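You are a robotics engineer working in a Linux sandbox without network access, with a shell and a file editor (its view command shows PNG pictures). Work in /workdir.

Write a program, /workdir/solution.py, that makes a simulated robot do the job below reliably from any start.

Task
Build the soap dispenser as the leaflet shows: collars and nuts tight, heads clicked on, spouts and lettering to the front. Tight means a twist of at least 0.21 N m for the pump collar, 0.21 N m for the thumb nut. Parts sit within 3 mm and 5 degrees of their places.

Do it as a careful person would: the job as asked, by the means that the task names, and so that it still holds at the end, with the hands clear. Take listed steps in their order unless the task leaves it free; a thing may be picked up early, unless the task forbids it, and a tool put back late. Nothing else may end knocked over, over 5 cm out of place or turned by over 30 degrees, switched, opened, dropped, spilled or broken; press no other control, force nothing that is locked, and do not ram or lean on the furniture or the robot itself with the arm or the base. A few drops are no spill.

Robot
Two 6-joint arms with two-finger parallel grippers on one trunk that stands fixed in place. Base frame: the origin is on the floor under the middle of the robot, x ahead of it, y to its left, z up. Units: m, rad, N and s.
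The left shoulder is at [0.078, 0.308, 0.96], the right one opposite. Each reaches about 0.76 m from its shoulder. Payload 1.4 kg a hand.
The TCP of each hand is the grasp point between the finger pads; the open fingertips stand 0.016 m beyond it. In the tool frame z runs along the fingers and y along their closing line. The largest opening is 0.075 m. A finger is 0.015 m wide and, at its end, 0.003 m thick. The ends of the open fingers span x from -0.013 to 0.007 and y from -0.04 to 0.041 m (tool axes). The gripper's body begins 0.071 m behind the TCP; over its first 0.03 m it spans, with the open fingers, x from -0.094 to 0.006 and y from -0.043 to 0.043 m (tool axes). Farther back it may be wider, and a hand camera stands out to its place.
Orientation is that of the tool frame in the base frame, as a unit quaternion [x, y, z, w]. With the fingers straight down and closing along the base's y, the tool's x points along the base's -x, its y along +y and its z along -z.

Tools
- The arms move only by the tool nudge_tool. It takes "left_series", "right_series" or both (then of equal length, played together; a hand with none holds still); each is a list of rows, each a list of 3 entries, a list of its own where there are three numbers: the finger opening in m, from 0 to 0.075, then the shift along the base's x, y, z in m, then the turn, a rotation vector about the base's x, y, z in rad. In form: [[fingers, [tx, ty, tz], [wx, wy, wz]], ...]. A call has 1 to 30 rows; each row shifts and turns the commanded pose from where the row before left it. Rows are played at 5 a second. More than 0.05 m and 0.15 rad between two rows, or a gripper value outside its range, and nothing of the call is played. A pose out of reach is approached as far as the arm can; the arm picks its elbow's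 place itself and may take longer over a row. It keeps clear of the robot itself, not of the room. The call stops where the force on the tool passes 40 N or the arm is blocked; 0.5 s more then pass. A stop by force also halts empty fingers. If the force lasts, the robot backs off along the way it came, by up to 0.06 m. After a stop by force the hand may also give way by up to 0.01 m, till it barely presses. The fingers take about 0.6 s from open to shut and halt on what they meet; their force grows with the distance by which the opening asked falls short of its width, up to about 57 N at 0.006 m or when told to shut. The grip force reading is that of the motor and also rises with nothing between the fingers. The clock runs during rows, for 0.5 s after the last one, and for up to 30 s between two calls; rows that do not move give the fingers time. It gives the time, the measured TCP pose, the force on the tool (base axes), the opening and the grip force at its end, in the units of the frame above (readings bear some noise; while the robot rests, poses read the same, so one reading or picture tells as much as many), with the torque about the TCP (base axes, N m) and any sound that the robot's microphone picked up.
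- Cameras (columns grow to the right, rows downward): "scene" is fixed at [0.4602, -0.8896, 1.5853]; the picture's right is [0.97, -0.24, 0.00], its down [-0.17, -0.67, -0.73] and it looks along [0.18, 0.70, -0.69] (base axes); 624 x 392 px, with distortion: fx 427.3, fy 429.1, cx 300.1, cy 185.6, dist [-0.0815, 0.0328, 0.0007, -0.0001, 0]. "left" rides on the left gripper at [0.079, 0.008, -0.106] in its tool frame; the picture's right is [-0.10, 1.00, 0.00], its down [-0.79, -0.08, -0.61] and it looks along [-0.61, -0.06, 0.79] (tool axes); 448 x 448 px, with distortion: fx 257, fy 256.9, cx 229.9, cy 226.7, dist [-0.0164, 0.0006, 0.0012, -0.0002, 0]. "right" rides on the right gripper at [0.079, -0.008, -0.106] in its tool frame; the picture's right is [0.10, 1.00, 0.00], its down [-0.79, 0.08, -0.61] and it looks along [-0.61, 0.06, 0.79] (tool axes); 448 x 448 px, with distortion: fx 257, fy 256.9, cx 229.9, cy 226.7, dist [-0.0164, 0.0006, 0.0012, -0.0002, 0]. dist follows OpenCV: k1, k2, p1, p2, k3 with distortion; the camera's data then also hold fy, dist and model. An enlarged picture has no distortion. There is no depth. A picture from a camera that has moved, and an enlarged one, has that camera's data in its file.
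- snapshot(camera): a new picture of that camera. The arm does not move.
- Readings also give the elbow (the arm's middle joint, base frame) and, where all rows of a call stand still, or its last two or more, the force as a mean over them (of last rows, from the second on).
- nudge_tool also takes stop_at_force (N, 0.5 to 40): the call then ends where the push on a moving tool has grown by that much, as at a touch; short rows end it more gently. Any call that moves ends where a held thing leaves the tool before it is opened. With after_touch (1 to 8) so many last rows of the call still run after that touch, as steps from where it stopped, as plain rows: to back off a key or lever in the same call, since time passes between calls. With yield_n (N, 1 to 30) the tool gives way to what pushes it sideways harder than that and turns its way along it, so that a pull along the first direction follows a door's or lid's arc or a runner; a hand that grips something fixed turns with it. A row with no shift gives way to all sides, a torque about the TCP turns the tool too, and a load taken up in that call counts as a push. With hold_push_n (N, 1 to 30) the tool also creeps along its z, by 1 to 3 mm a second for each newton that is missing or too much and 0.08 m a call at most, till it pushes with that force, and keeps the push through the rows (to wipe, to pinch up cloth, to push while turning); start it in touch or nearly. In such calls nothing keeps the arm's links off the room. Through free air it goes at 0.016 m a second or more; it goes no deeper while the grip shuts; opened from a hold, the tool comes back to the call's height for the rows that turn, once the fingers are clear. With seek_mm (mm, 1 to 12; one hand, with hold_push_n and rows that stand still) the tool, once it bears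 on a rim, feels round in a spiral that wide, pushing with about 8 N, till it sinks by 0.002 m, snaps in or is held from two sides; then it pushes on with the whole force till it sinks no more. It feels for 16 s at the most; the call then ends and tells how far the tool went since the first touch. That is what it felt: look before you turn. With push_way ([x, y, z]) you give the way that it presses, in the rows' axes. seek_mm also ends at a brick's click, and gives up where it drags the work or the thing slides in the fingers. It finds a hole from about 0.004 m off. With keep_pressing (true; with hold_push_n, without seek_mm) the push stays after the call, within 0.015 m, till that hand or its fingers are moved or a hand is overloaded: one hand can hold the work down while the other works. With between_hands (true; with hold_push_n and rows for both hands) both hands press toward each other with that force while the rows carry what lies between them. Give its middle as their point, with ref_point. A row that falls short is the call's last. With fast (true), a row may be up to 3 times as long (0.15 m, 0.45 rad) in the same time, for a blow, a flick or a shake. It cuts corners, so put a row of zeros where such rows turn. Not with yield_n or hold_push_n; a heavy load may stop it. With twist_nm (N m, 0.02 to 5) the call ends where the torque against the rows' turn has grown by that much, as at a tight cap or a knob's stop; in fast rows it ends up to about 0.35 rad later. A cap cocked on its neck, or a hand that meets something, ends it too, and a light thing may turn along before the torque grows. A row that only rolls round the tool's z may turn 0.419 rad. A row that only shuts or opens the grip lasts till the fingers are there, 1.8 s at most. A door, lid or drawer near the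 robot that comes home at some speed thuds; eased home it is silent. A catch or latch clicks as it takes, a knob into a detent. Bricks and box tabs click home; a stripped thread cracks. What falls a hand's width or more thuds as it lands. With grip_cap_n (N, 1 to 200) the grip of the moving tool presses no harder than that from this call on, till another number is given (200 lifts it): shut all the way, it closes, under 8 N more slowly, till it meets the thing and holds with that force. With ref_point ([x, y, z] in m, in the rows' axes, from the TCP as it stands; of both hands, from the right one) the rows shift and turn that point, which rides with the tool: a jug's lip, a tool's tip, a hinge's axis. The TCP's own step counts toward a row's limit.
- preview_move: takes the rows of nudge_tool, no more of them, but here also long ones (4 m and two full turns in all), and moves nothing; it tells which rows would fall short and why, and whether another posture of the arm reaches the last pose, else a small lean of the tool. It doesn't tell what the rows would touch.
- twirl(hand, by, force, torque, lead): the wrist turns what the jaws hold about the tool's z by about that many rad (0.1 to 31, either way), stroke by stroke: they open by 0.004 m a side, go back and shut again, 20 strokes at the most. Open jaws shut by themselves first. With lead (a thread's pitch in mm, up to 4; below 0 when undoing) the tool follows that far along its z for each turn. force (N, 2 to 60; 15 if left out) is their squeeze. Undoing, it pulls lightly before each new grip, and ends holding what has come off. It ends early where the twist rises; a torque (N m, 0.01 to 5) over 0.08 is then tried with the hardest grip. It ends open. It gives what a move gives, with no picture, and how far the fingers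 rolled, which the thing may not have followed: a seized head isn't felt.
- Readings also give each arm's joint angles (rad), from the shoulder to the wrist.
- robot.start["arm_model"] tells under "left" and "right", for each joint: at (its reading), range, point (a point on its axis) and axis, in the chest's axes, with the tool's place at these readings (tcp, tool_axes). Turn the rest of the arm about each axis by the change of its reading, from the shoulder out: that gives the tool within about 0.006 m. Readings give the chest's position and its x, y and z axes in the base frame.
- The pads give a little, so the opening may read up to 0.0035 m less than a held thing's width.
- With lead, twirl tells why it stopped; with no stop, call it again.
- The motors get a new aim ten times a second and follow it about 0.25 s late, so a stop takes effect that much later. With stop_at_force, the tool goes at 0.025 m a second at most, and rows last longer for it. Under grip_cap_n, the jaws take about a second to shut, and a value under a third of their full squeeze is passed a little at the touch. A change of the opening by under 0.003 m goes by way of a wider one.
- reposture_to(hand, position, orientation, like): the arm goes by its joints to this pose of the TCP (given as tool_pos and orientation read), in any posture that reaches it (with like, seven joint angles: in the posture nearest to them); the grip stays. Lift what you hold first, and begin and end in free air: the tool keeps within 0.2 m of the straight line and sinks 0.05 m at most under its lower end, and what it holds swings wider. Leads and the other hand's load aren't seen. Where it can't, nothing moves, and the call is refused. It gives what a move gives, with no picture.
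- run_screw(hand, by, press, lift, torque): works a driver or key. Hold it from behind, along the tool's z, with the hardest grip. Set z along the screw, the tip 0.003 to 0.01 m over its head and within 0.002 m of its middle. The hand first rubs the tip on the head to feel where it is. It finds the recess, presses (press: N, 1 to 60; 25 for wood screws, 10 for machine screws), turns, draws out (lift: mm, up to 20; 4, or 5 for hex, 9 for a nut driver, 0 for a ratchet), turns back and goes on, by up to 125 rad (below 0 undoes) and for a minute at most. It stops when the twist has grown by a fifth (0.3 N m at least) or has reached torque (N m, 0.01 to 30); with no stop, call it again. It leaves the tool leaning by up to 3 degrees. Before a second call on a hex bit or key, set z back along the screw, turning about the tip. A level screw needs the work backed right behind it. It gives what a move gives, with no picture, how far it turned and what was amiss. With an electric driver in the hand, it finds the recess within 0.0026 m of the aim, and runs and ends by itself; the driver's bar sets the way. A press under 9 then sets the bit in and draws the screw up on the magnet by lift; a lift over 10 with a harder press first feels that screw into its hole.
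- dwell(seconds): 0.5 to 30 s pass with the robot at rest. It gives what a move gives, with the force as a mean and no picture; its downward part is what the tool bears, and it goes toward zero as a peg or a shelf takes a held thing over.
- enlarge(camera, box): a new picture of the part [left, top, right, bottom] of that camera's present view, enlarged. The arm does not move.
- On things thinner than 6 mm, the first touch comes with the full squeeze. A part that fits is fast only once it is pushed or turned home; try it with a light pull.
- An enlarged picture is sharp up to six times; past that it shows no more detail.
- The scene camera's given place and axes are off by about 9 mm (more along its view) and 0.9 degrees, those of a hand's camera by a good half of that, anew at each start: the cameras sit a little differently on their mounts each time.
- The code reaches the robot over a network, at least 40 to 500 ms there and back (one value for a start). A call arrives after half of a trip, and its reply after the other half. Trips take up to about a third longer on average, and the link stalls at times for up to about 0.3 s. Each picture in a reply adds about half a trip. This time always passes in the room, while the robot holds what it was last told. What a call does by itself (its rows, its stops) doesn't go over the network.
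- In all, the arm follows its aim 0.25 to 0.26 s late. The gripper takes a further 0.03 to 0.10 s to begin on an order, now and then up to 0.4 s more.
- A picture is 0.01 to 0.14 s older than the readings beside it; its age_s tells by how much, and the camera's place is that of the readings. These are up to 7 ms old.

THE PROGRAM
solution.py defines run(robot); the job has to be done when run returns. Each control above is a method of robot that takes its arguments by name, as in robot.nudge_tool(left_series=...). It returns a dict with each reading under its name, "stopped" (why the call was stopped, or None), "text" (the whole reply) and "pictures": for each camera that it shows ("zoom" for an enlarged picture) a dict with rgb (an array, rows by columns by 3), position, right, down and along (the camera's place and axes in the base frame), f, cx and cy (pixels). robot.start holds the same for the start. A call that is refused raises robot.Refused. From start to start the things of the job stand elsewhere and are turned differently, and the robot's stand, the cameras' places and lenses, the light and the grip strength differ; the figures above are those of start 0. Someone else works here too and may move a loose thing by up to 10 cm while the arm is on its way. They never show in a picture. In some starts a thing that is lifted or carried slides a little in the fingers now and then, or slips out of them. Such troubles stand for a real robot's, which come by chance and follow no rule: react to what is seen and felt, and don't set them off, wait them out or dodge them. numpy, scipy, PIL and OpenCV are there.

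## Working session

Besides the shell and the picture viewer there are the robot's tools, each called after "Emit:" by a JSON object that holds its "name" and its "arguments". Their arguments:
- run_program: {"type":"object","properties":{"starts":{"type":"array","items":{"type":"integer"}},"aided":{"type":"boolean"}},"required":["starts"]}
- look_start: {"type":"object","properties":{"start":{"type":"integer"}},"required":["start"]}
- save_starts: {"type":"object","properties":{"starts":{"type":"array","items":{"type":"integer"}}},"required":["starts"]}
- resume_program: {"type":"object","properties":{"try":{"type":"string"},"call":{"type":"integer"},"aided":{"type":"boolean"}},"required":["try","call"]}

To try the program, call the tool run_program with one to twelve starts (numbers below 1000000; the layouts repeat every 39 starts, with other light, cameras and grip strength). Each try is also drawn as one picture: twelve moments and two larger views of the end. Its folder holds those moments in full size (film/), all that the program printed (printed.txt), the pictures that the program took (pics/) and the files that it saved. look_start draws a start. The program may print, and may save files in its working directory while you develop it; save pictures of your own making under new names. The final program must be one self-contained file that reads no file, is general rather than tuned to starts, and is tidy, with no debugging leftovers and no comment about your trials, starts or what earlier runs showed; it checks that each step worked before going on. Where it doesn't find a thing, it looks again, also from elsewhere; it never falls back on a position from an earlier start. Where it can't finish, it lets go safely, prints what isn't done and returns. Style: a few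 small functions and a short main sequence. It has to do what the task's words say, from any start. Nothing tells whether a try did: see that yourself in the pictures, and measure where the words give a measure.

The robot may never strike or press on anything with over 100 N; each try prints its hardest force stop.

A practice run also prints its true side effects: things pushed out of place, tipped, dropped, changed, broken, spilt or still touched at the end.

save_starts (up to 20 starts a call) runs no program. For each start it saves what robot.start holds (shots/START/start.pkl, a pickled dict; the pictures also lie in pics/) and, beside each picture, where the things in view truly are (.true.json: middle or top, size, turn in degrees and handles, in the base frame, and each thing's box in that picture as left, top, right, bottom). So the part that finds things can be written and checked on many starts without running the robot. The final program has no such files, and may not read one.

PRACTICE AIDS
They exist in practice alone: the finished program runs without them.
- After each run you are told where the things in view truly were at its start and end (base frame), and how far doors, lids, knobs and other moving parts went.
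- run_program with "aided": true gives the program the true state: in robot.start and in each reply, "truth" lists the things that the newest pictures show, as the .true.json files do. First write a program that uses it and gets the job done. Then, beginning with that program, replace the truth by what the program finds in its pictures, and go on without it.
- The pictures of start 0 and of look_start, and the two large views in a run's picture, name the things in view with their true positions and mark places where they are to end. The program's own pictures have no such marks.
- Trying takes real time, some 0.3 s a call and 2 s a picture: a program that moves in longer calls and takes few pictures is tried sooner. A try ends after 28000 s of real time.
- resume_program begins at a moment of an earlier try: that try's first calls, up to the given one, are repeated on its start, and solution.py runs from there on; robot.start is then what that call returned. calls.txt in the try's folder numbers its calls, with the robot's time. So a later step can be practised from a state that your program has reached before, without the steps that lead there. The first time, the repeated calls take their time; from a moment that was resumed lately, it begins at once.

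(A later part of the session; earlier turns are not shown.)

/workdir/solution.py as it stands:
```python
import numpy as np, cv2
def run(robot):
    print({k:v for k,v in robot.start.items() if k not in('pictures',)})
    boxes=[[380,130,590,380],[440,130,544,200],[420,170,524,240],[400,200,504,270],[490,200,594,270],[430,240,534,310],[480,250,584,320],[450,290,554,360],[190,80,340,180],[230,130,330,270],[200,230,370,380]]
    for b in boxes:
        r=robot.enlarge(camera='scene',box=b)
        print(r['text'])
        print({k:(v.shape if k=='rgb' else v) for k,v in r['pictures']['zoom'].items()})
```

View /workdir/dev/leaf.png

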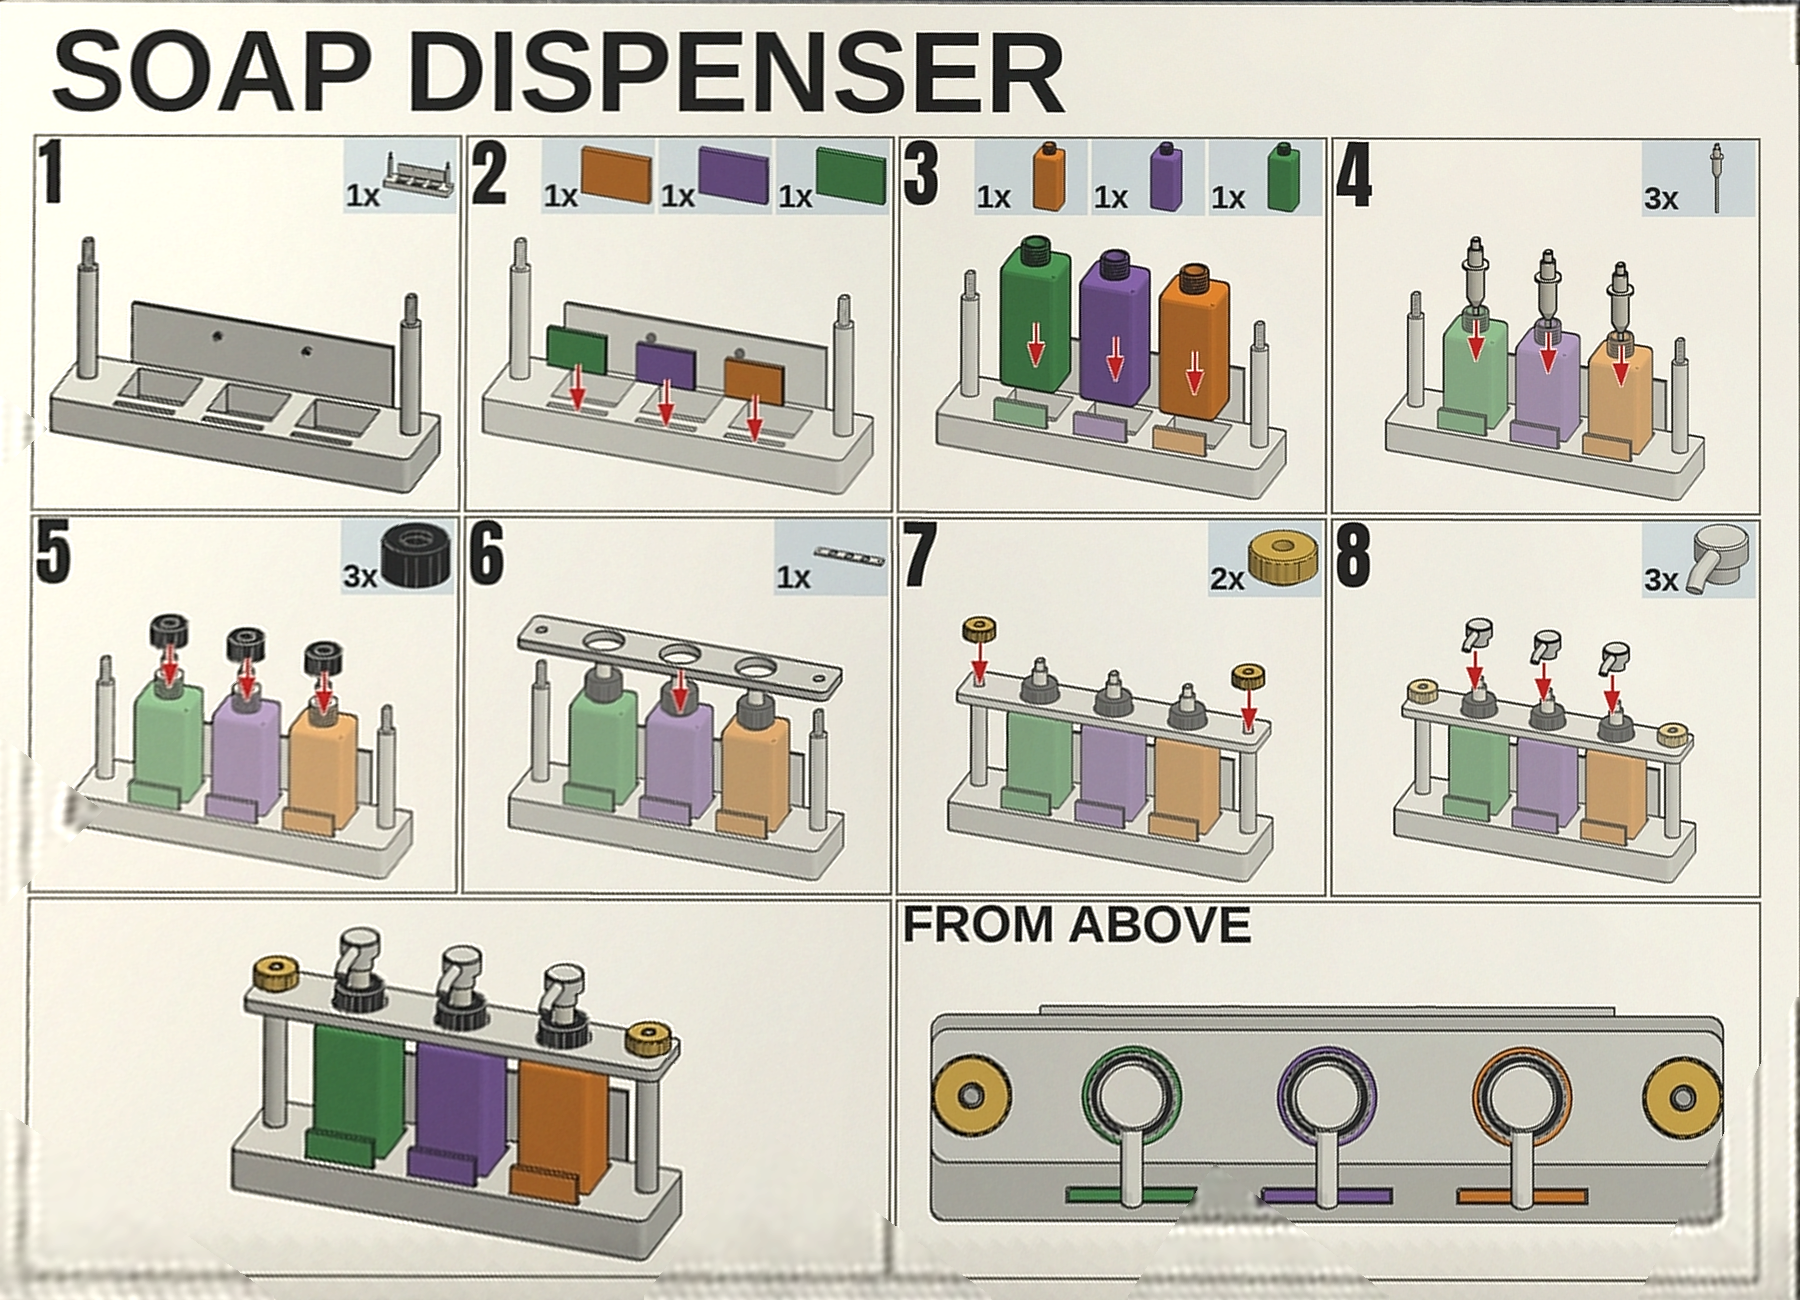

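View /workdir/dev/m0.png

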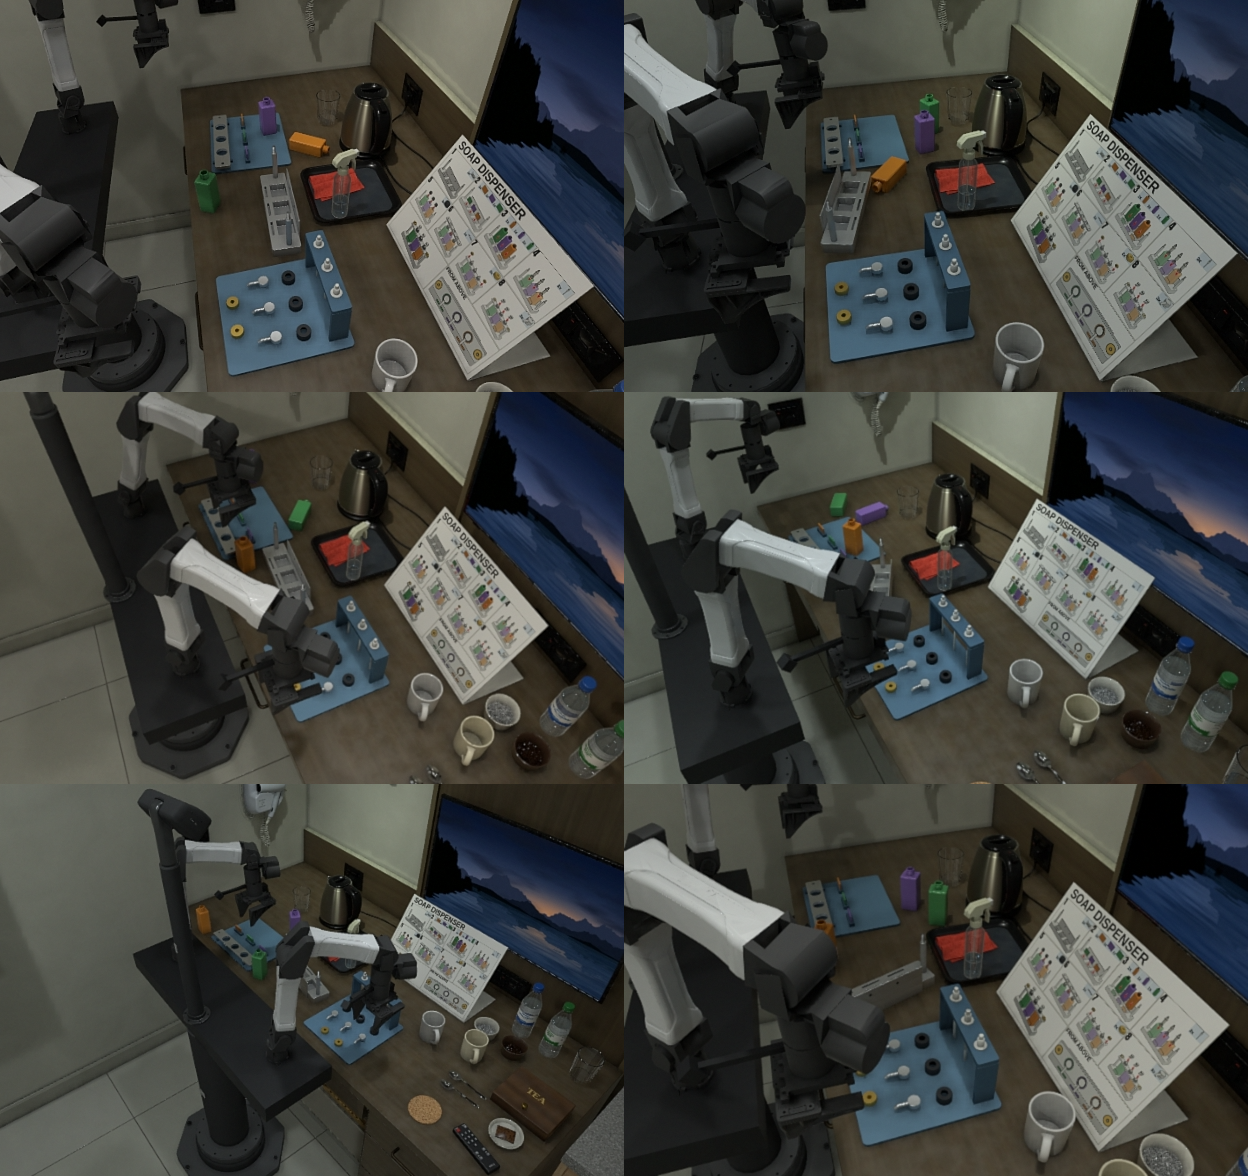

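View /workdir/dev/m6.png

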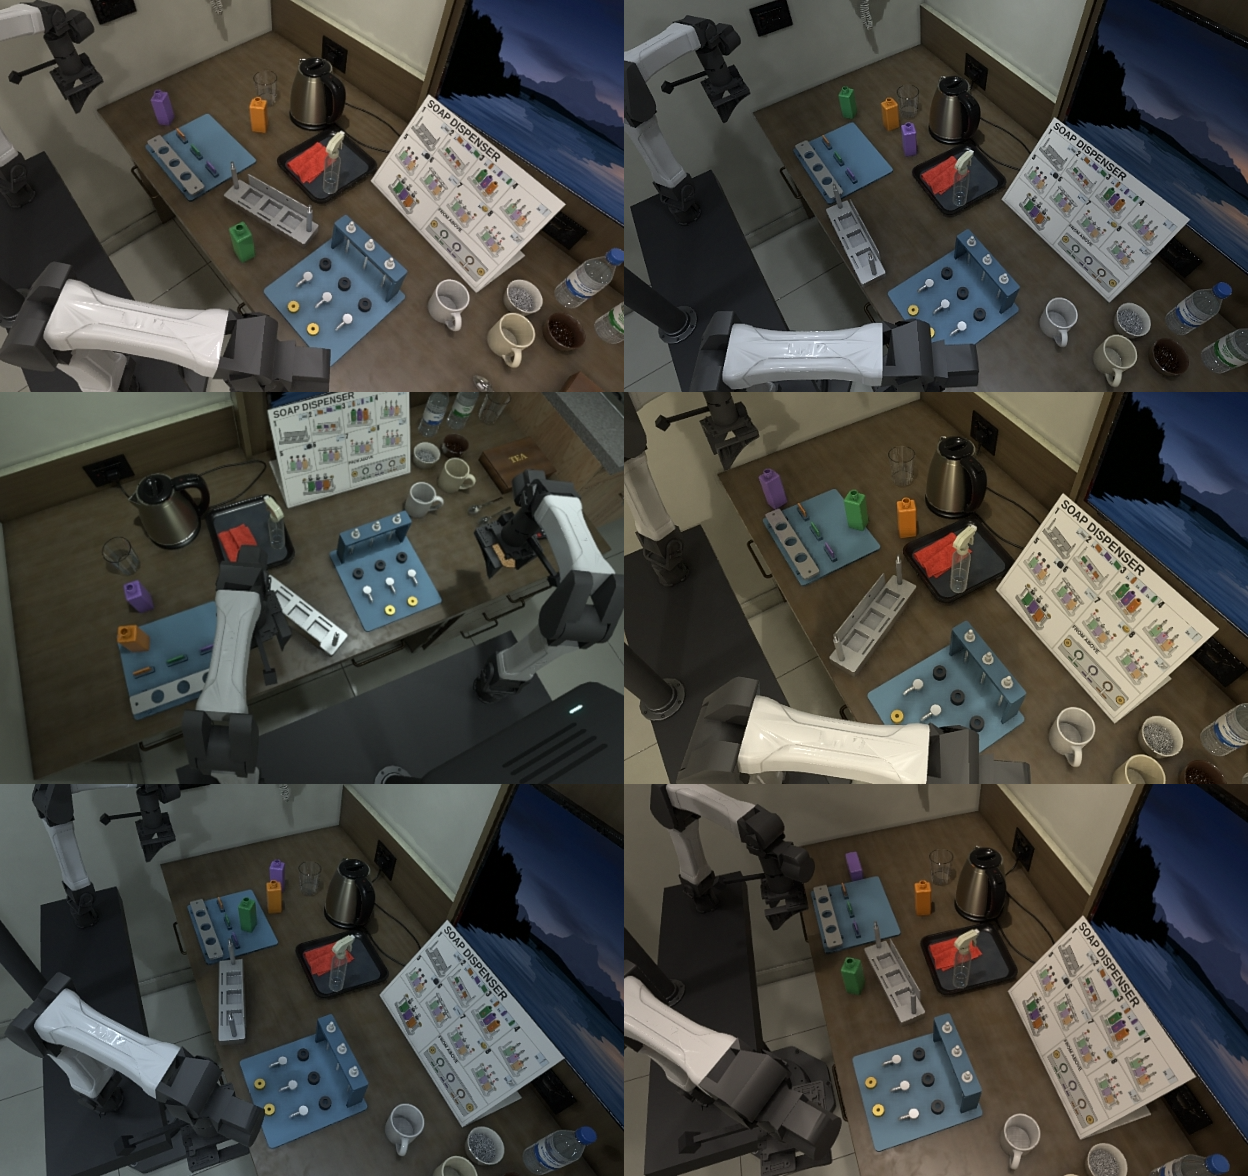

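View /workdir/dev/m12.png

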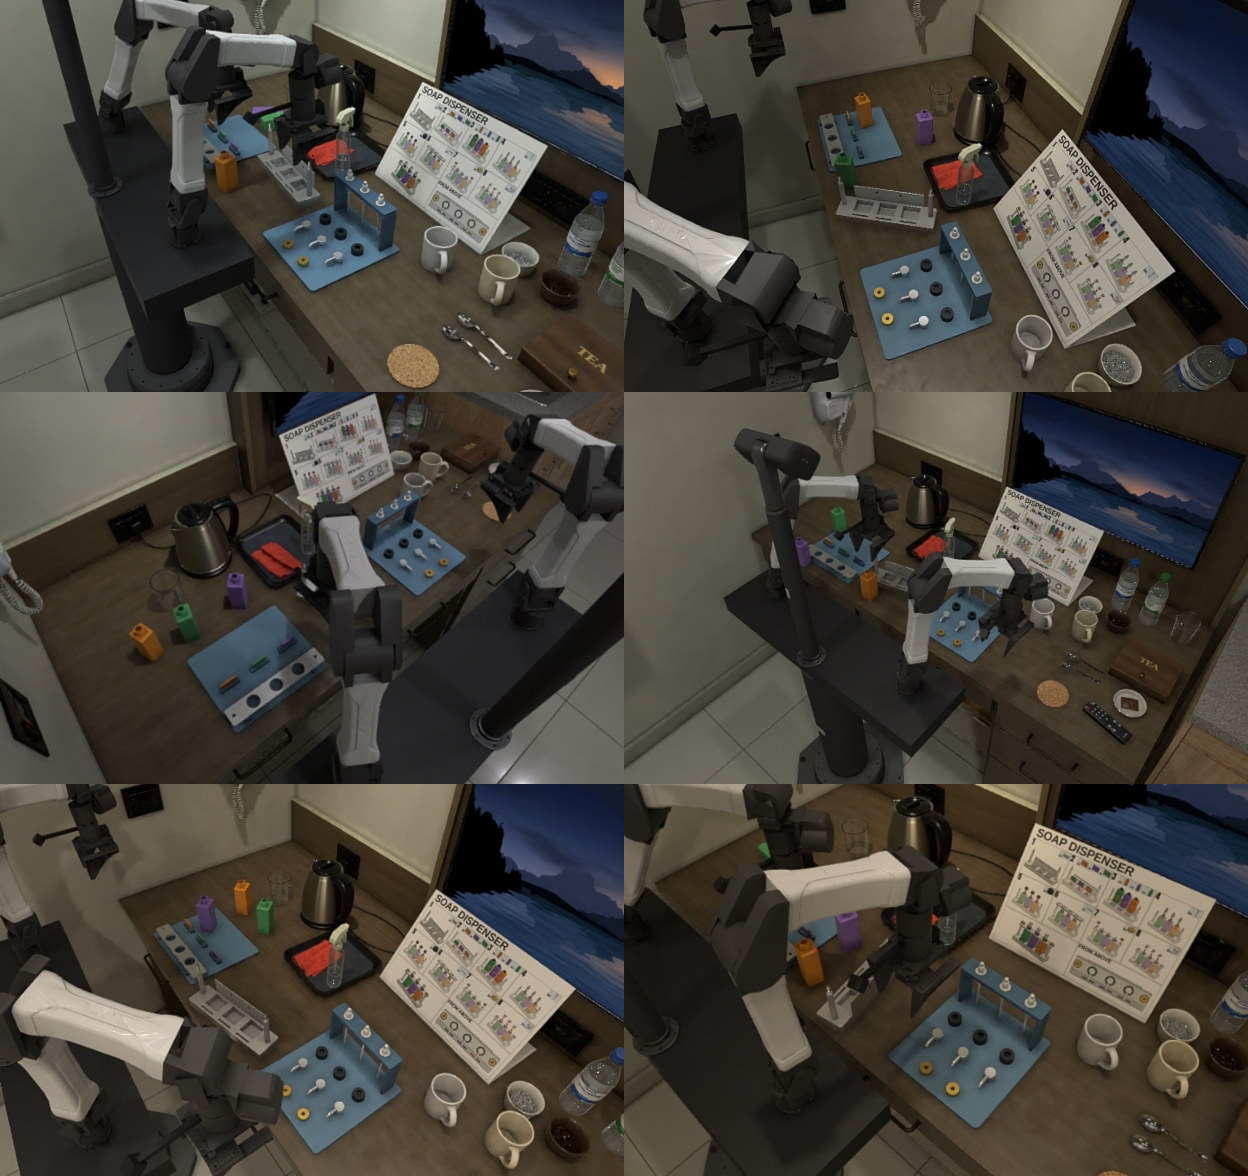

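```bash
cd /workdir; cat > dev/tr.py <<'E'
import json,pickle,sys,numpy as np
for s in range(20):
    T={}
    for c in('scene','left','right'):
        for t in json.load(open(f'shots/{s}/pics/000_{c}.true.json'))['things']:
            T[(t['name'],tuple(t['centre']))]=t
    st=pickle.load(open(f'shots/{s}/start.pkl','rb'))
    sc=st['pictures']['scene']
    print('==',s,'scene',np.round(sc['position'],2),int(sc['f']),sc['rgb'].shape,'L',np.round(st['left_tool_pos'],2),'R',np.round(st['right_tool_pos'],2),st['pictures']['left']['f'], st['pictures']['left']['rgb'].shape)
    seen=set()
    for (n,c),t in sorted(T.items()):
        if n in seen or n in('pump collar','pump head'): continue
        seen.add(n)
        print('  ',n[:14],c,t['yaw'],t['tilt'],end=';')
    print()
E
python3 dev/tr.py; python3 -c "
import numpy,scipy,cv2,PIL;print(numpy.__version__,scipy.__version__,cv2.__version__,PIL.__version__)
import importlib
for m in ['mujoco','matplotlib','torch','sklearn','numba']:
    print(m, importlib.util.find_spec(m) is not None)"; which gcc g++
```

```text
== 0 scene [ 0.46 -0.89  1.59] 427 (392, 624, 3) L [0.29 0.42 1.  ] R [ 0.23 -0.5   0.98] 257.0 (448, 448, 3)
   body wash plat (0.568, 0.332, 0.773) -94.0 0;   body wash refi (0.754, 0.148, 0.771) -128.0 90;   conditioner re (0.645, 0.27, 0.82) -176.0 0;   dispenser brac (0.604, -0.101, 0.818) -94.0 0;   lock bar (0.487, 0.247, 0.77) -94.0 0;   pump insert (0.645, -0.447, 0.831) -90.0 0;   shampoo refill (0.426, -0.025, 0.812) 60.0 0;   thumb nut (0.445, -0.35, 0.765) -90.0 0;
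== 1 scene [ 0.4  -0.99  1.45] 461 (392, 624, 3) L [0.27 0.01 0.98] R [ 0.21 -0.52  0.98] 257.0 (448, 448, 3)
   body wash plat (0.428, 0.315, 0.773) -90.0 0;   body wash refi (0.487, 0.007, 0.771) -38.0 90;   conditioner pl (0.428, 0.135, 0.773) -90.0 0;   conditioner re (0.614, 0.143, 0.812) 11.0 0;   dispenser brac (0.375, -0.098, 0.818) 75.0 0;   lock bar (0.353, 0.225, 0.77) -90.0 0;   pump insert (0.545, -0.447, 0.831) -90.0 0;   shampoo plate (0.428, 0.225, 0.773) -90.0 0;   shampoo refill (0.649, 0.242, 0.812) 115.0 0;
== 2 scene [ 0.08 -1.    1.92] 504 (392, 624, 3) L [0.27 0.05 0.98] R [ 0.2  -0.52  0.97] 257.0 (448, 448, 3)
   body wash plat (0.378, 0.315, 0.773) -90.0 0;   body wash refi (0.326, 0.03, 0.812) 98.0 0;   conditioner pl (0.378, 0.135, 0.773) -90.0 0;   conditioner re (0.495, 0.424, 0.812) -135.0 0;   dispenser brac (0.416, -0.08, 0.818) -95.0 0;   lock bar (0.303, 0.225, 0.77) -90.0 0;   pump insert (0.495, -0.447, 0.831) -90.0 0;   shampoo plate (0.378, 0.225, 0.773) -90.0 0;   shampoo refill (0.568, 0.161, 0.771) -42.0 90;
== 3 scene [ 0.1  -1.09  1.72] 504 (392, 624, 3) L [0.28 0.44 0.97] R [ 0.24 -0.49  0.98] 257.0 (448, 448, 3)
   body wash plat (0.478, 0.372, 0.773) -86.0 0;   body wash refi (0.536, 0.21, 0.82) 123.0 0;   conditioner pl (0.49, 0.192, 0.773) -86.0 0;   conditioner re (0.68, 0.386, 0.774) -171.0 90;   dispenser brac (0.511, -0.041, 0.818) -118.0 0;   lock bar (0.41, 0.277, 0.77) -86.0 0;   pump insert (0.595, -0.397, 0.831) -90.0 0;   shampoo plate (0.484, 0.282, 0.773) -86.0 0;   shampoo refill (0.599, 0.517, 0.771) 150.0 90;
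== 4 scene [-0.49 -1.11  2.04] 504 (392, 624, 3) L [0.28 0.18 1.  ] R [ 0.28 -0.44  0.97] 257.0 (448, 448, 3)
   body wash plat (0.378, 0.415, 0.773) -90.0 0;   body wash refi (0.276, 0.528, 0.812) -97.0 0;   conditioner pl (0.378, 0.235, 0.773) -90.0 0;   conditioner re (0.564, 0.261, 0.812) 61.0 0;   dispenser brac (0.413, 0.017, 0.818) 80.0 0;   lock bar (0.303, 0.325, 0.77) -90.0 0;   pump insert (0.495, -0.347, 0.831) -90.0 0;   shampoo plate (0.378, 0.325, 0.773) -90.0 0;   shampoo refill (0.294, 0.134, 0.812) 28.0 0;
== 5 scene [ 0.29 -0.89  1.51] 479 (392, 624, 3) L [0.29 0.41 0.97] R [ 0.22 -0.51  0.98] 257.0 (448, 448, 3)
   body wash plat (0.418, 0.398, 0.773) -90.0 0;   body wash refi (0.332, 0.065, 0.812) -120.0 0;   conditioner pl (0.418, 0.218, 0.773) -90.0 0;   conditioner re (0.601, 0.246, 0.812) -35.0 0;   dispenser brac (0.421, -0.101, 0.818) -163.0 0;   lock bar (0.343, 0.308, 0.77) -90.0 0;   pump insert (0.545, -0.397, 0.831) -90.0 0;   shampoo plate (0.418, 0.308, 0.773) -90.0 0;   shampoo refill (0.651, 0.15, 0.812) -28.0 0;
== 6 scene [ 0.2  -0.64  1.71] 414 (392, 624, 3) L [0.29 0.42 0.97] R [ 0.23 -0.5   0.98] 257.0 (448, 448, 3)
   body wash plat (0.528, 0.315, 0.773) -90.0 0;   body wash refi (0.754, 0.196, 0.812) -50.0 0;   conditioner pl (0.528, 0.135, 0.773) -90.0 0;   conditioner re (0.534, 0.432, 0.812) 39.0 0;   dispenser brac (0.57, -0.098, 0.818) -75.0 0;   lock bar (0.453, 0.225, 0.77) -90.0 0;   pump insert (0.645, -0.447, 0.831) -90.0 0;   shampoo plate (0.528, 0.225, 0.773) -90.0 0;   shampoo refill (0.444, -0.151, 0.812) 82.0 0;
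== 7 scene [ 0.26 -0.59  1.77] 406 (392, 624, 3) L [0.26 0.47 1.02] R [ 0.27 -0.46  1.01] 257.0 (448, 448, 3)
   body wash plat (0.528, 0.415, 0.773) -90.0 0;   body wash refi (0.764, 0.37, 0.812) -4.0 0;   conditioner pl (0.528, 0.235, 0.773) -90.0 0;   conditioner re (0.75, 0.229, 0.812) -111.0 0;   dispenser brac (0.422, 0.017, 0.818) -96.0 0;   lock bar (0.453, 0.325, 0.77) -90.0 0;   pump insert (0.645, -0.347, 0.831) -90.0 0;   shampoo plate (0.528, 0.325, 0.773) -90.0 0;   shampoo refill (0.671, 0.514, 0.812) -140.0 0;
== 8 scene [0.08 0.18 1.86] 424 (392, 624, 3) L [0.3  0.15 1.01] R [ 0.28 -0.43  0.97] 257.0 (448, 448, 3)
   body wash plat (0.427, 0.472, 0.773) -91.0 0;   body wash refi (0.505, 0.463, 0.82) 74.0 0;   conditioner pl (0.424, 0.292, 0.773) -91.0 0;   conditioner re (0.618, 0.427, 0.812) -1.0 0;   dispenser brac (0.424, 0.036, 0.818) 29.0 0;   lock bar (0.351, 0.383, 0.77) -91.0 0;   pump insert (0.545, -0.297, 0.831) -90.0 0;   shampoo plate (0.426, 0.382, 0.773) -91.0 0;   shampoo refill (0.465, 0.181, 0.812) 150.0 0;
== 9 scene [ 0.19 -0.57  1.73] 463 (392, 624, 3) L [0.27 0.45 1.02] R [ 0.25 -0.48  0.98] 257.0 (448, 448, 3)
   body wash plat (0.428, 0.415, 0.773) -90.0 0;   body wash refi (0.649, 0.197, 0.812) 156.0 0;   conditioner pl (0.428, 0.235, 0.773) -90.0 0;   conditioner re (0.385, 0.512, 0.812) 12.0 0;   dispenser brac (0.422, -0.02, 0.818) 27.0 0;   lock bar (0.353, 0.325, 0.77) -90.0 0;   pump insert (0.545, -0.347, 0.831) -90.0 0;   shampoo plate (0.428, 0.325, 0.773) -90.0 0;   shampoo refill (0.544, 0.291, 0.82) -52.0 0;
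== 10 scene [ 0.32 -0.75  1.74] 406 (392, 624, 3) L [0.29 0.42 0.98] R [ 0.23 -0.5   0.98] 257.0 (448, 448, 3)
   body wash plat (0.478, 0.315, 0.773) -90.0 0;   body wash refi (0.652, 0.243, 0.812) 165.0 0;   conditioner pl (0.478, 0.135, 0.773) -90.0 0;   conditioner re (0.7, 0.342, 0.812) -32.0 0;   dispenser brac (0.404, -0.077, 0.818) -106.0 0;   lock bar (0.403, 0.225, 0.77) -90.0 0;   pump insert (0.595, -0.447, 0.831) -90.0 0;   shampoo plate (0.478, 0.225, 0.773) -90.0 0;   shampoo refill (0.54, 0.186, 0.82) 48.0 0;
== 11 scene [ 0.4  -0.74  1.72] 410 (392, 624, 3) L [0.27 0.06 0.98] R [ 0.23 -0.5   1.02] 257.0 (448, 448, 3)
   body wash plat (0.472, 0.322, 0.773) -90.0 0;   body wash refi (0.698, 0.165, 0.812) -12.0 0;   conditioner pl (0.472, 0.142, 0.773) -90.0 0;   conditioner re (0.53, 0.438, 0.774) -91.0 90;   dispenser brac (0.529, -0.079, 0.818) -83.0 0;   lock bar (0.397, 0.232, 0.77) -90.0 0;   pump insert (0.595, -0.447, 0.831) -90.0 0;   shampoo refill (0.424, -0.058, 0.812) -122.0 0;
== 12 scene [-0.17 -1.18  1.6 ] 504 (392, 624, 3) L [0.27 0.01 0.98] R [ 0.35 -0.27  0.98] 257.0 (448, 448, 3)
   body wash plat (0.378, 0.315, 0.773) -90.0 0;   body wash refi (0.279, -0.031, 0.812) 15.0 0;   conditioner pl (0.378, 0.135, 0.773) -90.0 0;   conditioner re (0.587, 0.281, 0.771) -122.0 90;   dispenser brac (0.444, -0.091, 0.818) -94.0 0;   lock bar (0.303, 0.225, 0.77) -90.0 0;   pump insert (0.495, -0.447, 0.831) -90.0 0;   shampoo plate (0.378, 0.225, 0.773) -90.0 0;   shampoo refill (0.588, 0.215, 0.774) -10.0 90;
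== 13 scene [ 0.39 -0.75  1.62] 392 (392, 624, 3) L [0.27 0.44 1.  ] R [ 0.25 -0.48  0.98] 257.0 (448, 448, 3)
   body wash plat (0.524, 0.389, 0.773) -91.0 0;   body wash refi (0.575, 0.353, 0.82) -81.0 0;   conditioner pl (0.521, 0.209, 0.773) -91.0 0;   conditioner re (0.743, 0.203, 0.812) -4.0 0;   dispenser brac (0.531, -0.07, 0.818) -30.0 0;   lock bar (0.447, 0.3, 0.77) -91.0 0;   pump insert (0.645, -0.397, 0.831) -90.0 0;   shampoo plate (0.522, 0.299, 0.773) -91.0 0;   shampoo refill (0.454, 0.091, 0.812) -28.0 0;
== 14 scene [-0.02  0.48  1.73] 407 (392, 624, 3) L [0.32 0.1  0.98] R [ 0.26 -0.47  0.98] 257.0 (448, 448, 3)
   body wash plat (0.429, 0.358, 0.773) -91.0 0;   body wash refi (0.639, 0.468, 0.812) -162.0 0;   conditioner pl (0.426, 0.178, 0.773) -91.0 0;   conditioner re (0.627, 0.196, 0.812) -40.0 0;   dispenser brac (0.431, -0.037, 0.818) 32.0 0;   lock bar (0.353, 0.269, 0.77) -91.0 0;   pump insert (0.545, -0.397, 0.831) -90.0 0;   shampoo plate (0.428, 0.268, 0.773) -91.0 0;   shampoo refill (0.626, 0.358, 0.812) -13.0 0;
== 15 scene [-0.57 -0.89  2.07] 504 (392, 624, 3) L [0.31 0.11 0.98] R [ 0.26 -0.46  0.97] 257.0 (448, 448, 3)
   body wash plat (0.428, 0.465, 0.773) -90.0 0;   body wash refi (0.328, 0.126, 0.812) 179.0 0;   conditioner pl (0.428, 0.285, 0.773) -90.0 0;   conditioner re (0.293, 0.463, 0.812) -89.0 0;   dispenser brac (0.444, 0.054, 0.818) -75.0 0;   lock bar (0.353, 0.375, 0.77) -90.0 0;   pump insert (0.545, -0.297, 0.831) -90.0 0;   shampoo plate (0.428, 0.375, 0.773) -90.0 0;   shampoo refill (0.525, 0.498, 0.82) 164.0 0;
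== 16 scene [ 0.19 -0.8   1.65] 412 (392, 624, 3) L [0.29 0.41 1.  ] R [ 0.22 -0.51  0.98] 257.0 (448, 448, 3)
   body wash plat (0.514, 0.278, 0.773) -88.0 0;   body wash refi (0.718, 0.264, 0.812) -142.0 0;   conditioner pl (0.52, 0.098, 0.773) -88.0 0;   conditioner re (0.571, 0.243, 0.82) -141.0 0;   dispenser brac (0.446, -0.145, 0.818) -76.0 0;   lock bar (0.442, 0.186, 0.77) -88.0 0;   pump insert (0.645, -0.497, 0.831) -90.0 0;   shampoo plate (0.517, 0.188, 0.773) -88.0 0;   shampoo refill (0.726, 0.131, 0.812) 38.0 0;
== 17 scene [-0.09 -0.74  1.67] 499 (392, 624, 3) L [ 0.27 -0.03  0.98] R [ 0.27 -0.35  0.98] 257.0 (448, 448, 3)
   body wash plat (0.378, 0.265, 0.773) -90.0 0;   body wash refi (0.302, -0.031, 0.812) 72.0 0;   conditioner pl (0.378, 0.085, 0.773) -90.0 0;   conditioner re (0.435, -0.019, 0.812) -19.0 0;   dispenser brac (0.372, -0.148, 0.818) -171.0 0;   lock bar (0.303, 0.175, 0.77) -90.0 0;   pump insert (0.495, -0.497, 0.831) -90.0 0;   shampoo plate (0.378, 0.175, 0.773) -90.0 0;   shampoo refill (0.517, 0.411, 0.771) -6.0 90;
== 18 scene [ 0.13 -0.96  1.55] 469 (392, 624, 3) L [ 0.27 -0.02  0.98] R [ 0.32 -0.38  1.01] 257.0 (448, 448, 3)
   body wash plat (0.378, 0.265, 0.773) -90.0 0;   body wash refi (0.278, -0.014, 0.812) 169.0 0;   conditioner pl (0.378, 0.085, 0.773) -90.0 0;   conditioner re (0.583, 0.133, 0.812) -157.0 0;   dispenser brac (0.414, -0.134, 0.818) -92.0 0;   lock bar (0.303, 0.175, 0.77) -90.0 0;   pump insert (0.495, -0.497, 0.831) -90.0 0;   shampoo plate (0.378, 0.175, 0.773) -90.0 0;   shampoo refill (0.502, 0.404, 0.812) -124.0 0;
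== 19 scene [-0.11 -1.29  1.97] 504 (392, 624, 3) L [0.26 0.46 0.97] R [ 0.26 -0.46  1.  ] 257.0 (448, 448, 3)
   body wash plat (0.518, 0.421, 0.773) -96.0 0;   body wash refi (0.715, 0.434, 0.774) -128.0 90;   conditioner re (0.685, 0.279, 0.812) 152.0 0;   dispenser brac (0.478, -0.043, 0.818) 30.0 0;   lock bar (0.434, 0.339, 0.77) -96.0 0;   pump insert (0.595, -0.347, 0.831) -90.0 0;   shampoo plate (0.509, 0.331, 0.773) -96.0 0;   shampoo refill (0.557, 0.56, 0.771) -179.0 90;
2.3.5 1.16.1 4.12.0 12.3.0
mujoco True
matplotlib False
torch False
sklearn False
numba Falsewhich: no gcc in (/usr/local/sbin:/usr/local/bin:/usr/sbin:/usr/bin:/sbin:/bin)
which: no g++ in (/usr/local/sbin:/usr/local/bin:/usr/sbin:/usr/bin:/sbin:/bin)
```

```bash
cd /workdir; cat > dev/kin0.py <<'E'
import pickle,numpy as np,json
from scipy.spatial.transform import Rotation as Rot
np.set_printoptions(precision=4,suppress=True,linewidth=160)
def zero(m,q):
    P=np.array(m['point']);A=np.array(m['axis']);at=np.array(m['at'])
    T=np.eye(4);out=[]
    for i in range(7):
        out.append((T[:3,:3]@P[i]+T[:3,3],T[:3,:3]@A[i]))
        R=Rot.from_rotvec(A[i]*(q[i]-at[i])).as_matrix()
        S=np.eye(4);S[:3,:3]=R;S[:3,3]=P[i]-R@P[i]
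        T=T@S
    return out,T[:3,:3]@m['tcp']+T[:3,3],T[:3,:3]@np.array(m['tool_axes']).T
for s in (0,1,8):
    st=pickle.load(open(f'shots/{s}/start.pkl','rb'))
    print(st['chest position'],st['chest axes'])
    for h in('left','right'):
        m=st['arm_model'][h]
        o,p,R=zero(m,[0,0,0,np.pi/2,np.pi/2,np.pi/2,0])
        if s==0:
            for a in o:print(a)
        print(h,p,R.ravel())
        pc=st['pictures'][h]
        Rt=Rot.from_quat(st[h+'_orientation']).as_matrix()
        print('  cam',Rt.T@(pc['position']-st[h+'_tool_pos']),Rt.T@pc['right'],Rt.T@pc['along'],pc['f'],pc['cx'],pc['cy'],pc['dist'])
S={}
for s in range(20):
    for c in('scene','left','right'):
        for t in json.load(open(f'shots/{s}/pics/000_{c}.true.json'))['things']:
            S.setdefault(t['name'],set()).add(tuple(t['size']))
print(S)
for s in range(20):
    st=pickle.load(open(f'shots/{s}/start.pkl','rb'))
    print(s,st['chest position'],st['pictures']['left']['cx'],end=' | ')
E
python3 dev/kin0.py
```

```text
[-0.0, 0.0, 0.9601] [[1.0, -0.0002, 0.0], [0.0002, 1.0, 0.0], [0.0, 0.0, 1.0]]
(array([ 0.06  ,  0.3   , -0.0409]), array([ 0.,  0., -1.]))
(array([0.0801, 0.3   , 0.    ]), array([-0.    ,  1.0001,  0.    ]))
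(array([0.0801, 0.3   , 0.    ]), array([0., 0., 0.]))
(array([0.08 , 0.3  , 0.264]), array([-0.    ,  1.0001, -0.    ]))
(array([0.325, 0.3  , 0.324]), array([-0.    ,  1.0001, -0.    ]))
(array([0.3645, 0.3   , 0.25  ]), array([1.    , 0.    , 0.0001]))
(array([0.325 , 0.3   , 0.2147]), array([-0.0001, -0.    ,  1.    ]))
left [0.281  0.3    0.0837] [-1.     -0.      0.0001  0.      1.      0.     -0.0001  0.0001 -1.    ]
  cam [ 0.0788  0.0083 -0.1064] [-0.0974  0.9953 -0.002 ] [-0.6092 -0.0579  0.7909] 257.0 229.9 226.7 [-0.0164  0.0006  0.0012 -0.0002  0.    ]
(array([ 0.06  , -0.3   , -0.0409]), array([0., 0., 1.]))
(array([ 0.08  , -0.2999,  0.    ]), array([-0.0001,  0.9999,  0.    ]))
(array([ 0.08  , -0.2999,  0.    ]), array([0., 0., 0.]))
(array([ 0.08 , -0.3  ,  0.264]), array([-0.0001,  0.9999,  0.    ]))
(array([ 0.3249, -0.3   ,  0.324 ]), array([-0.0001,  0.9999,  0.    ]))
(array([ 0.3645, -0.3   ,  0.25  ]), array([-1.    , -0.0001, -0.0001]))
(array([ 0.325 , -0.2999,  0.2147]), array([ 0.0001, -0.    , -1.    ]))
right [ 0.281  -0.3     0.0837] [-1.     -0.      0.0001 -0.      1.     -0.     -0.0001  0.     -1.    ]
  cam [ 0.0798 -0.0079 -0.1068] [ 0.0985  0.9951 -0.0037] [-0.6088  0.0631  0.7908] 257.0 229.9 226.7 [-0.0164  0.0006  0.0012 -0.0002  0.    ]
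[0.0002, 0.0, 0.96] [[1.0, -0.0002, 0.0], [0.0002, 1.0, 0.0], [0.0, 0.0, 1.0]]
left [0.2811 0.3    0.0836] [-1.     -0.0001  0.0001 -0.0001  1.      0.     -0.0001 -0.     -1.    ]
  cam [ 0.0804  0.0084 -0.1064] [-0.097   0.9952  0.0017] [-0.6093 -0.0607  0.7906] 257.0 229.9 226.7 [-0.0164  0.0006  0.0012 -0.0002  0.    ]
right [ 0.281  -0.3     0.0837] [-1.     -0.      0.      0.0001  1.      0.     -0.      0.     -1.    ]
  cam [ 0.0793 -0.0078 -0.107 ] [0.096  0.9954 0.0021] [-0.6099  0.0571  0.7905] 257.0 229.9 226.7 [-0.0164  0.0006  0.0012 -0.0002  0.    ]
[-0.0, -0.0002, 0.96] [[1.0, -0.0002, 0.0], [0.0002, 1.0, 0.0], [0.0, 0.0, 1.0]]
left [0.281  0.3    0.0838] [-1. -0.  0.  0.  1.  0. -0.  0. -1.]
  cam [ 0.0789  0.008  -0.1065] [-0.0968  0.9953  0.0003] [-0.6105 -0.0595  0.7898] 257.0 229.9 226.7 [-0.0164  0.0006  0.0012 -0.0002  0.    ]
right [ 0.2809 -0.3     0.0837] [-1.     -0.0001 -0.     -0.0001  1.      0.     -0.     -0.     -1.    ]
  cam [ 0.0798 -0.0076 -0.1069] [0.098  0.9952 0.    ] [-0.6099  0.06    0.7902] 257.0 229.9 226.7 [-0.0164  0.0006  0.0012 -0.0002  0.    ]
{'dispenser bracket': {(0.276, 0.074, 0.136)}, 'shampoo refill': {(0.048, 0.042, 0.124)}, 'pump insert': {(0.023, 0.023, 0.139)}, 'conditioner refill': {(0.048, 0.042, 0.124)}, 'body wash plate': {(0.044, 0.004, 0.03)}, 'body wash refill': {(0.048, 0.042, 0.124)}, 'lock bar': {(0.276, 0.046, 0.008)}, 'pump collar': {(0.031, 0.031, 0.017)}, 'pump head': {(0.024, 0.05, 0.02)}, 'thumb nut': {(0.028, 0.027, 0.014)}, 'shampoo plate': {(0.044, 0.004, 0.03)}, 'conditioner plate': {(0.044, 0.004, 0.03)}}
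0 [-0.0, 0.0, 0.9601] 229.9 | 1 [0.0002, 0.0, 0.96] 229.9 | 2 [-0.0001, 0.0, 0.9598] 229.9 | 3 [0.0001, -0.0001, 0.9599] 229.9 | 4 [0.0, -0.0001, 0.96] 229.9 | 5 [0.0, 0.0001, 0.9602] 229.9 | 6 [-0.0001, -0.0, 0.9601] 229.9 | 7 [-0.0002, -0.0, 0.9601] 229.9 | 8 [-0.0, -0.0002, 0.96] 229.9 | 9 [0.0001, -0.0001, 0.96] 229.9 | 10 [-0.0001, 0.0, 0.9599] 229.9 | 11 [-0.0002, -0.0, 0.96] 229.9 | 12 [0.0, 0.0001, 0.96] 229.9 | 13 [-0.0, -0.0001, 0.9599] 229.9 | 14 [0.0, 0.0, 0.9601] 229.9 | 15 [0.0001, 0.0, 0.9601] 229.9 | 16 [-0.0, 0.0003, 0.96] 229.9 | 17 [0.0004, -0.0, 0.96] 229.9 | 18 [-0.0001, 0.0002, 0.9599] 229.9 | 19 [-0.0001, 0.0, 0.9601] 229.9 | 
```

View /workdir/runs/002_start0/pics/010_zoom.png

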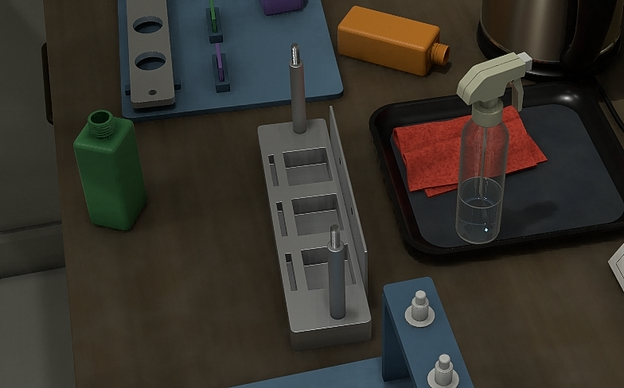

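View /workdir/runs/002_start0/pics/009_zoom.png

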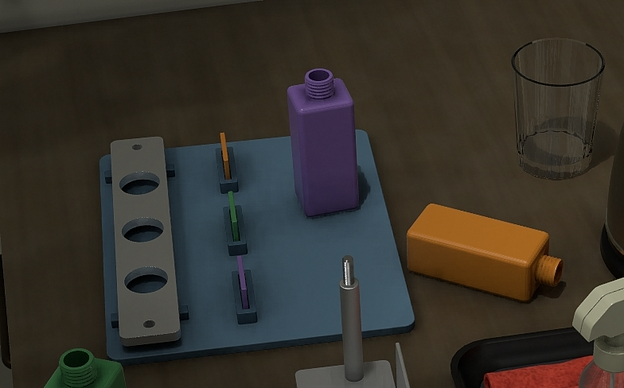

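```bash
cd /workdir; cat > dev/base0.py <<'E'
import numpy as np, cv2, pickle, time
from scipy.spatial.transform import Rotation as Rot
np.set_printoptions(precision=4,suppress=True,linewidth=200)
DOWN=np.diag([-1.,1,-1])
def ori(yaw=0,pitch=0):
    return Rot.from_euler('z',yaw,degrees=True).as_matrix()@Rot.from_euler('y',-pitch,degrees=True).as_matrix()@DOWN
class X:
    def __init__(s,robot):
        s.r=robot; s.last=robot.start; s.log=[]; s.g={'left':.075,'right':.075}
    def pose(s,h):
        return np.array(s.last[h+'_tool_pos']),Rot.from_quat(s.last[h+'_orientation']).as_matrix()
    def call(s,name,**k):
        r=getattr(s.r,name)(**k)
        if 'left_tool_pos' in r or 'right_tool_pos' in r: s.last={**s.last,**r}
        return r
    def rel(s,h,d,w=(0,0,0),step=.03,g=None,n=None,**k):
        if g is not None: s.g[h]=g
        d=np.array(d,float);w=np.array(w,float)
        n=n or int(max(1,np.ceil(np.linalg.norm(d)/step),np.ceil(np.linalg.norm(w)/.12)))
        return s.call('nudge_tool',**{h+'_series':[[s.g[h],list(d/n),list(w/n)]]*n},**k)
    def go(s,h,p,R,**k):
        p0,R0=s.pose(h)
        r=s.rel(h,np.array(p)-p0,Rot.from_matrix(R@R0.T).as_rotvec(),**k)
        p1,R1=s.pose(h)
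        print(h,'t',r['time'],'err mm',(p1-p)*1000,'deg',np.degrees(Rot.from_matrix(R1@R.T).as_rotvec()),'F',r[h+'_force'],r['stopped'])
        return r
    def pic(s,cam,box=None,tag=''):
        r=s.r.snapshot(camera=cam) if box is None else s.r.enlarge(camera=cam,box=list(box))
        p=r['pictures'][cam if box is None else 'zoom']
        s.log.append(dict(cam=cam,box=box,pic=p,tag=tag,read={k:v for k,v in s.last.items() if k not in('pictures','text')}))
        return p
    def save(s,name='log.pkl'):
        pickle.dump(s.log,open(name,'wb'))
E
cat > dev/e1.py <<'E'
def run(robot):
    x=X(robot)
    t=time.time()
    r=x.go('right',[.44,-.385,.95],ori(0,-10))
    print(r['text'],r.keys(),r['pictures'].keys(),time.time()-t)
    for i in range(3): r=x.go('right',[.44,-.385,.95],ori(0,-10))
    print(time.time()-t)
    for i in range(3):
        r=x.rel('right',[0,0,0]); print(x.pose('right')[0],r['time'])
    for d in ([.001,0,0],[0,.001,0],[0,0,.001],[-.001,0,0],[0,-.001,0],[0,0,-.001]):
        for i in range(6):
            r=x.rel('right',d); print(d,x.pose('right')[0]*1000,r['right_force'],r['time'])
    print(time.time()-t)
    r=robot.snapshot(camera='right');print(r['text'],r.keys())
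    x.pic('right')
    x.pic('right',[150,120,300,270])
    r=x.go('left',[.44,.25,.95],ori(0,-10))
    x.pic('left')
    x.pic('left',[150,120,300,270])
    r=robot.preview_move(right_series=[[.075,[.4,0,0],[0,0,0]]]);print(r['text'])
    print(time.time()-t)
    x.save()
E
cat dev/base0.py dev/e1.py > solution.py
```

```text
(no output)
```

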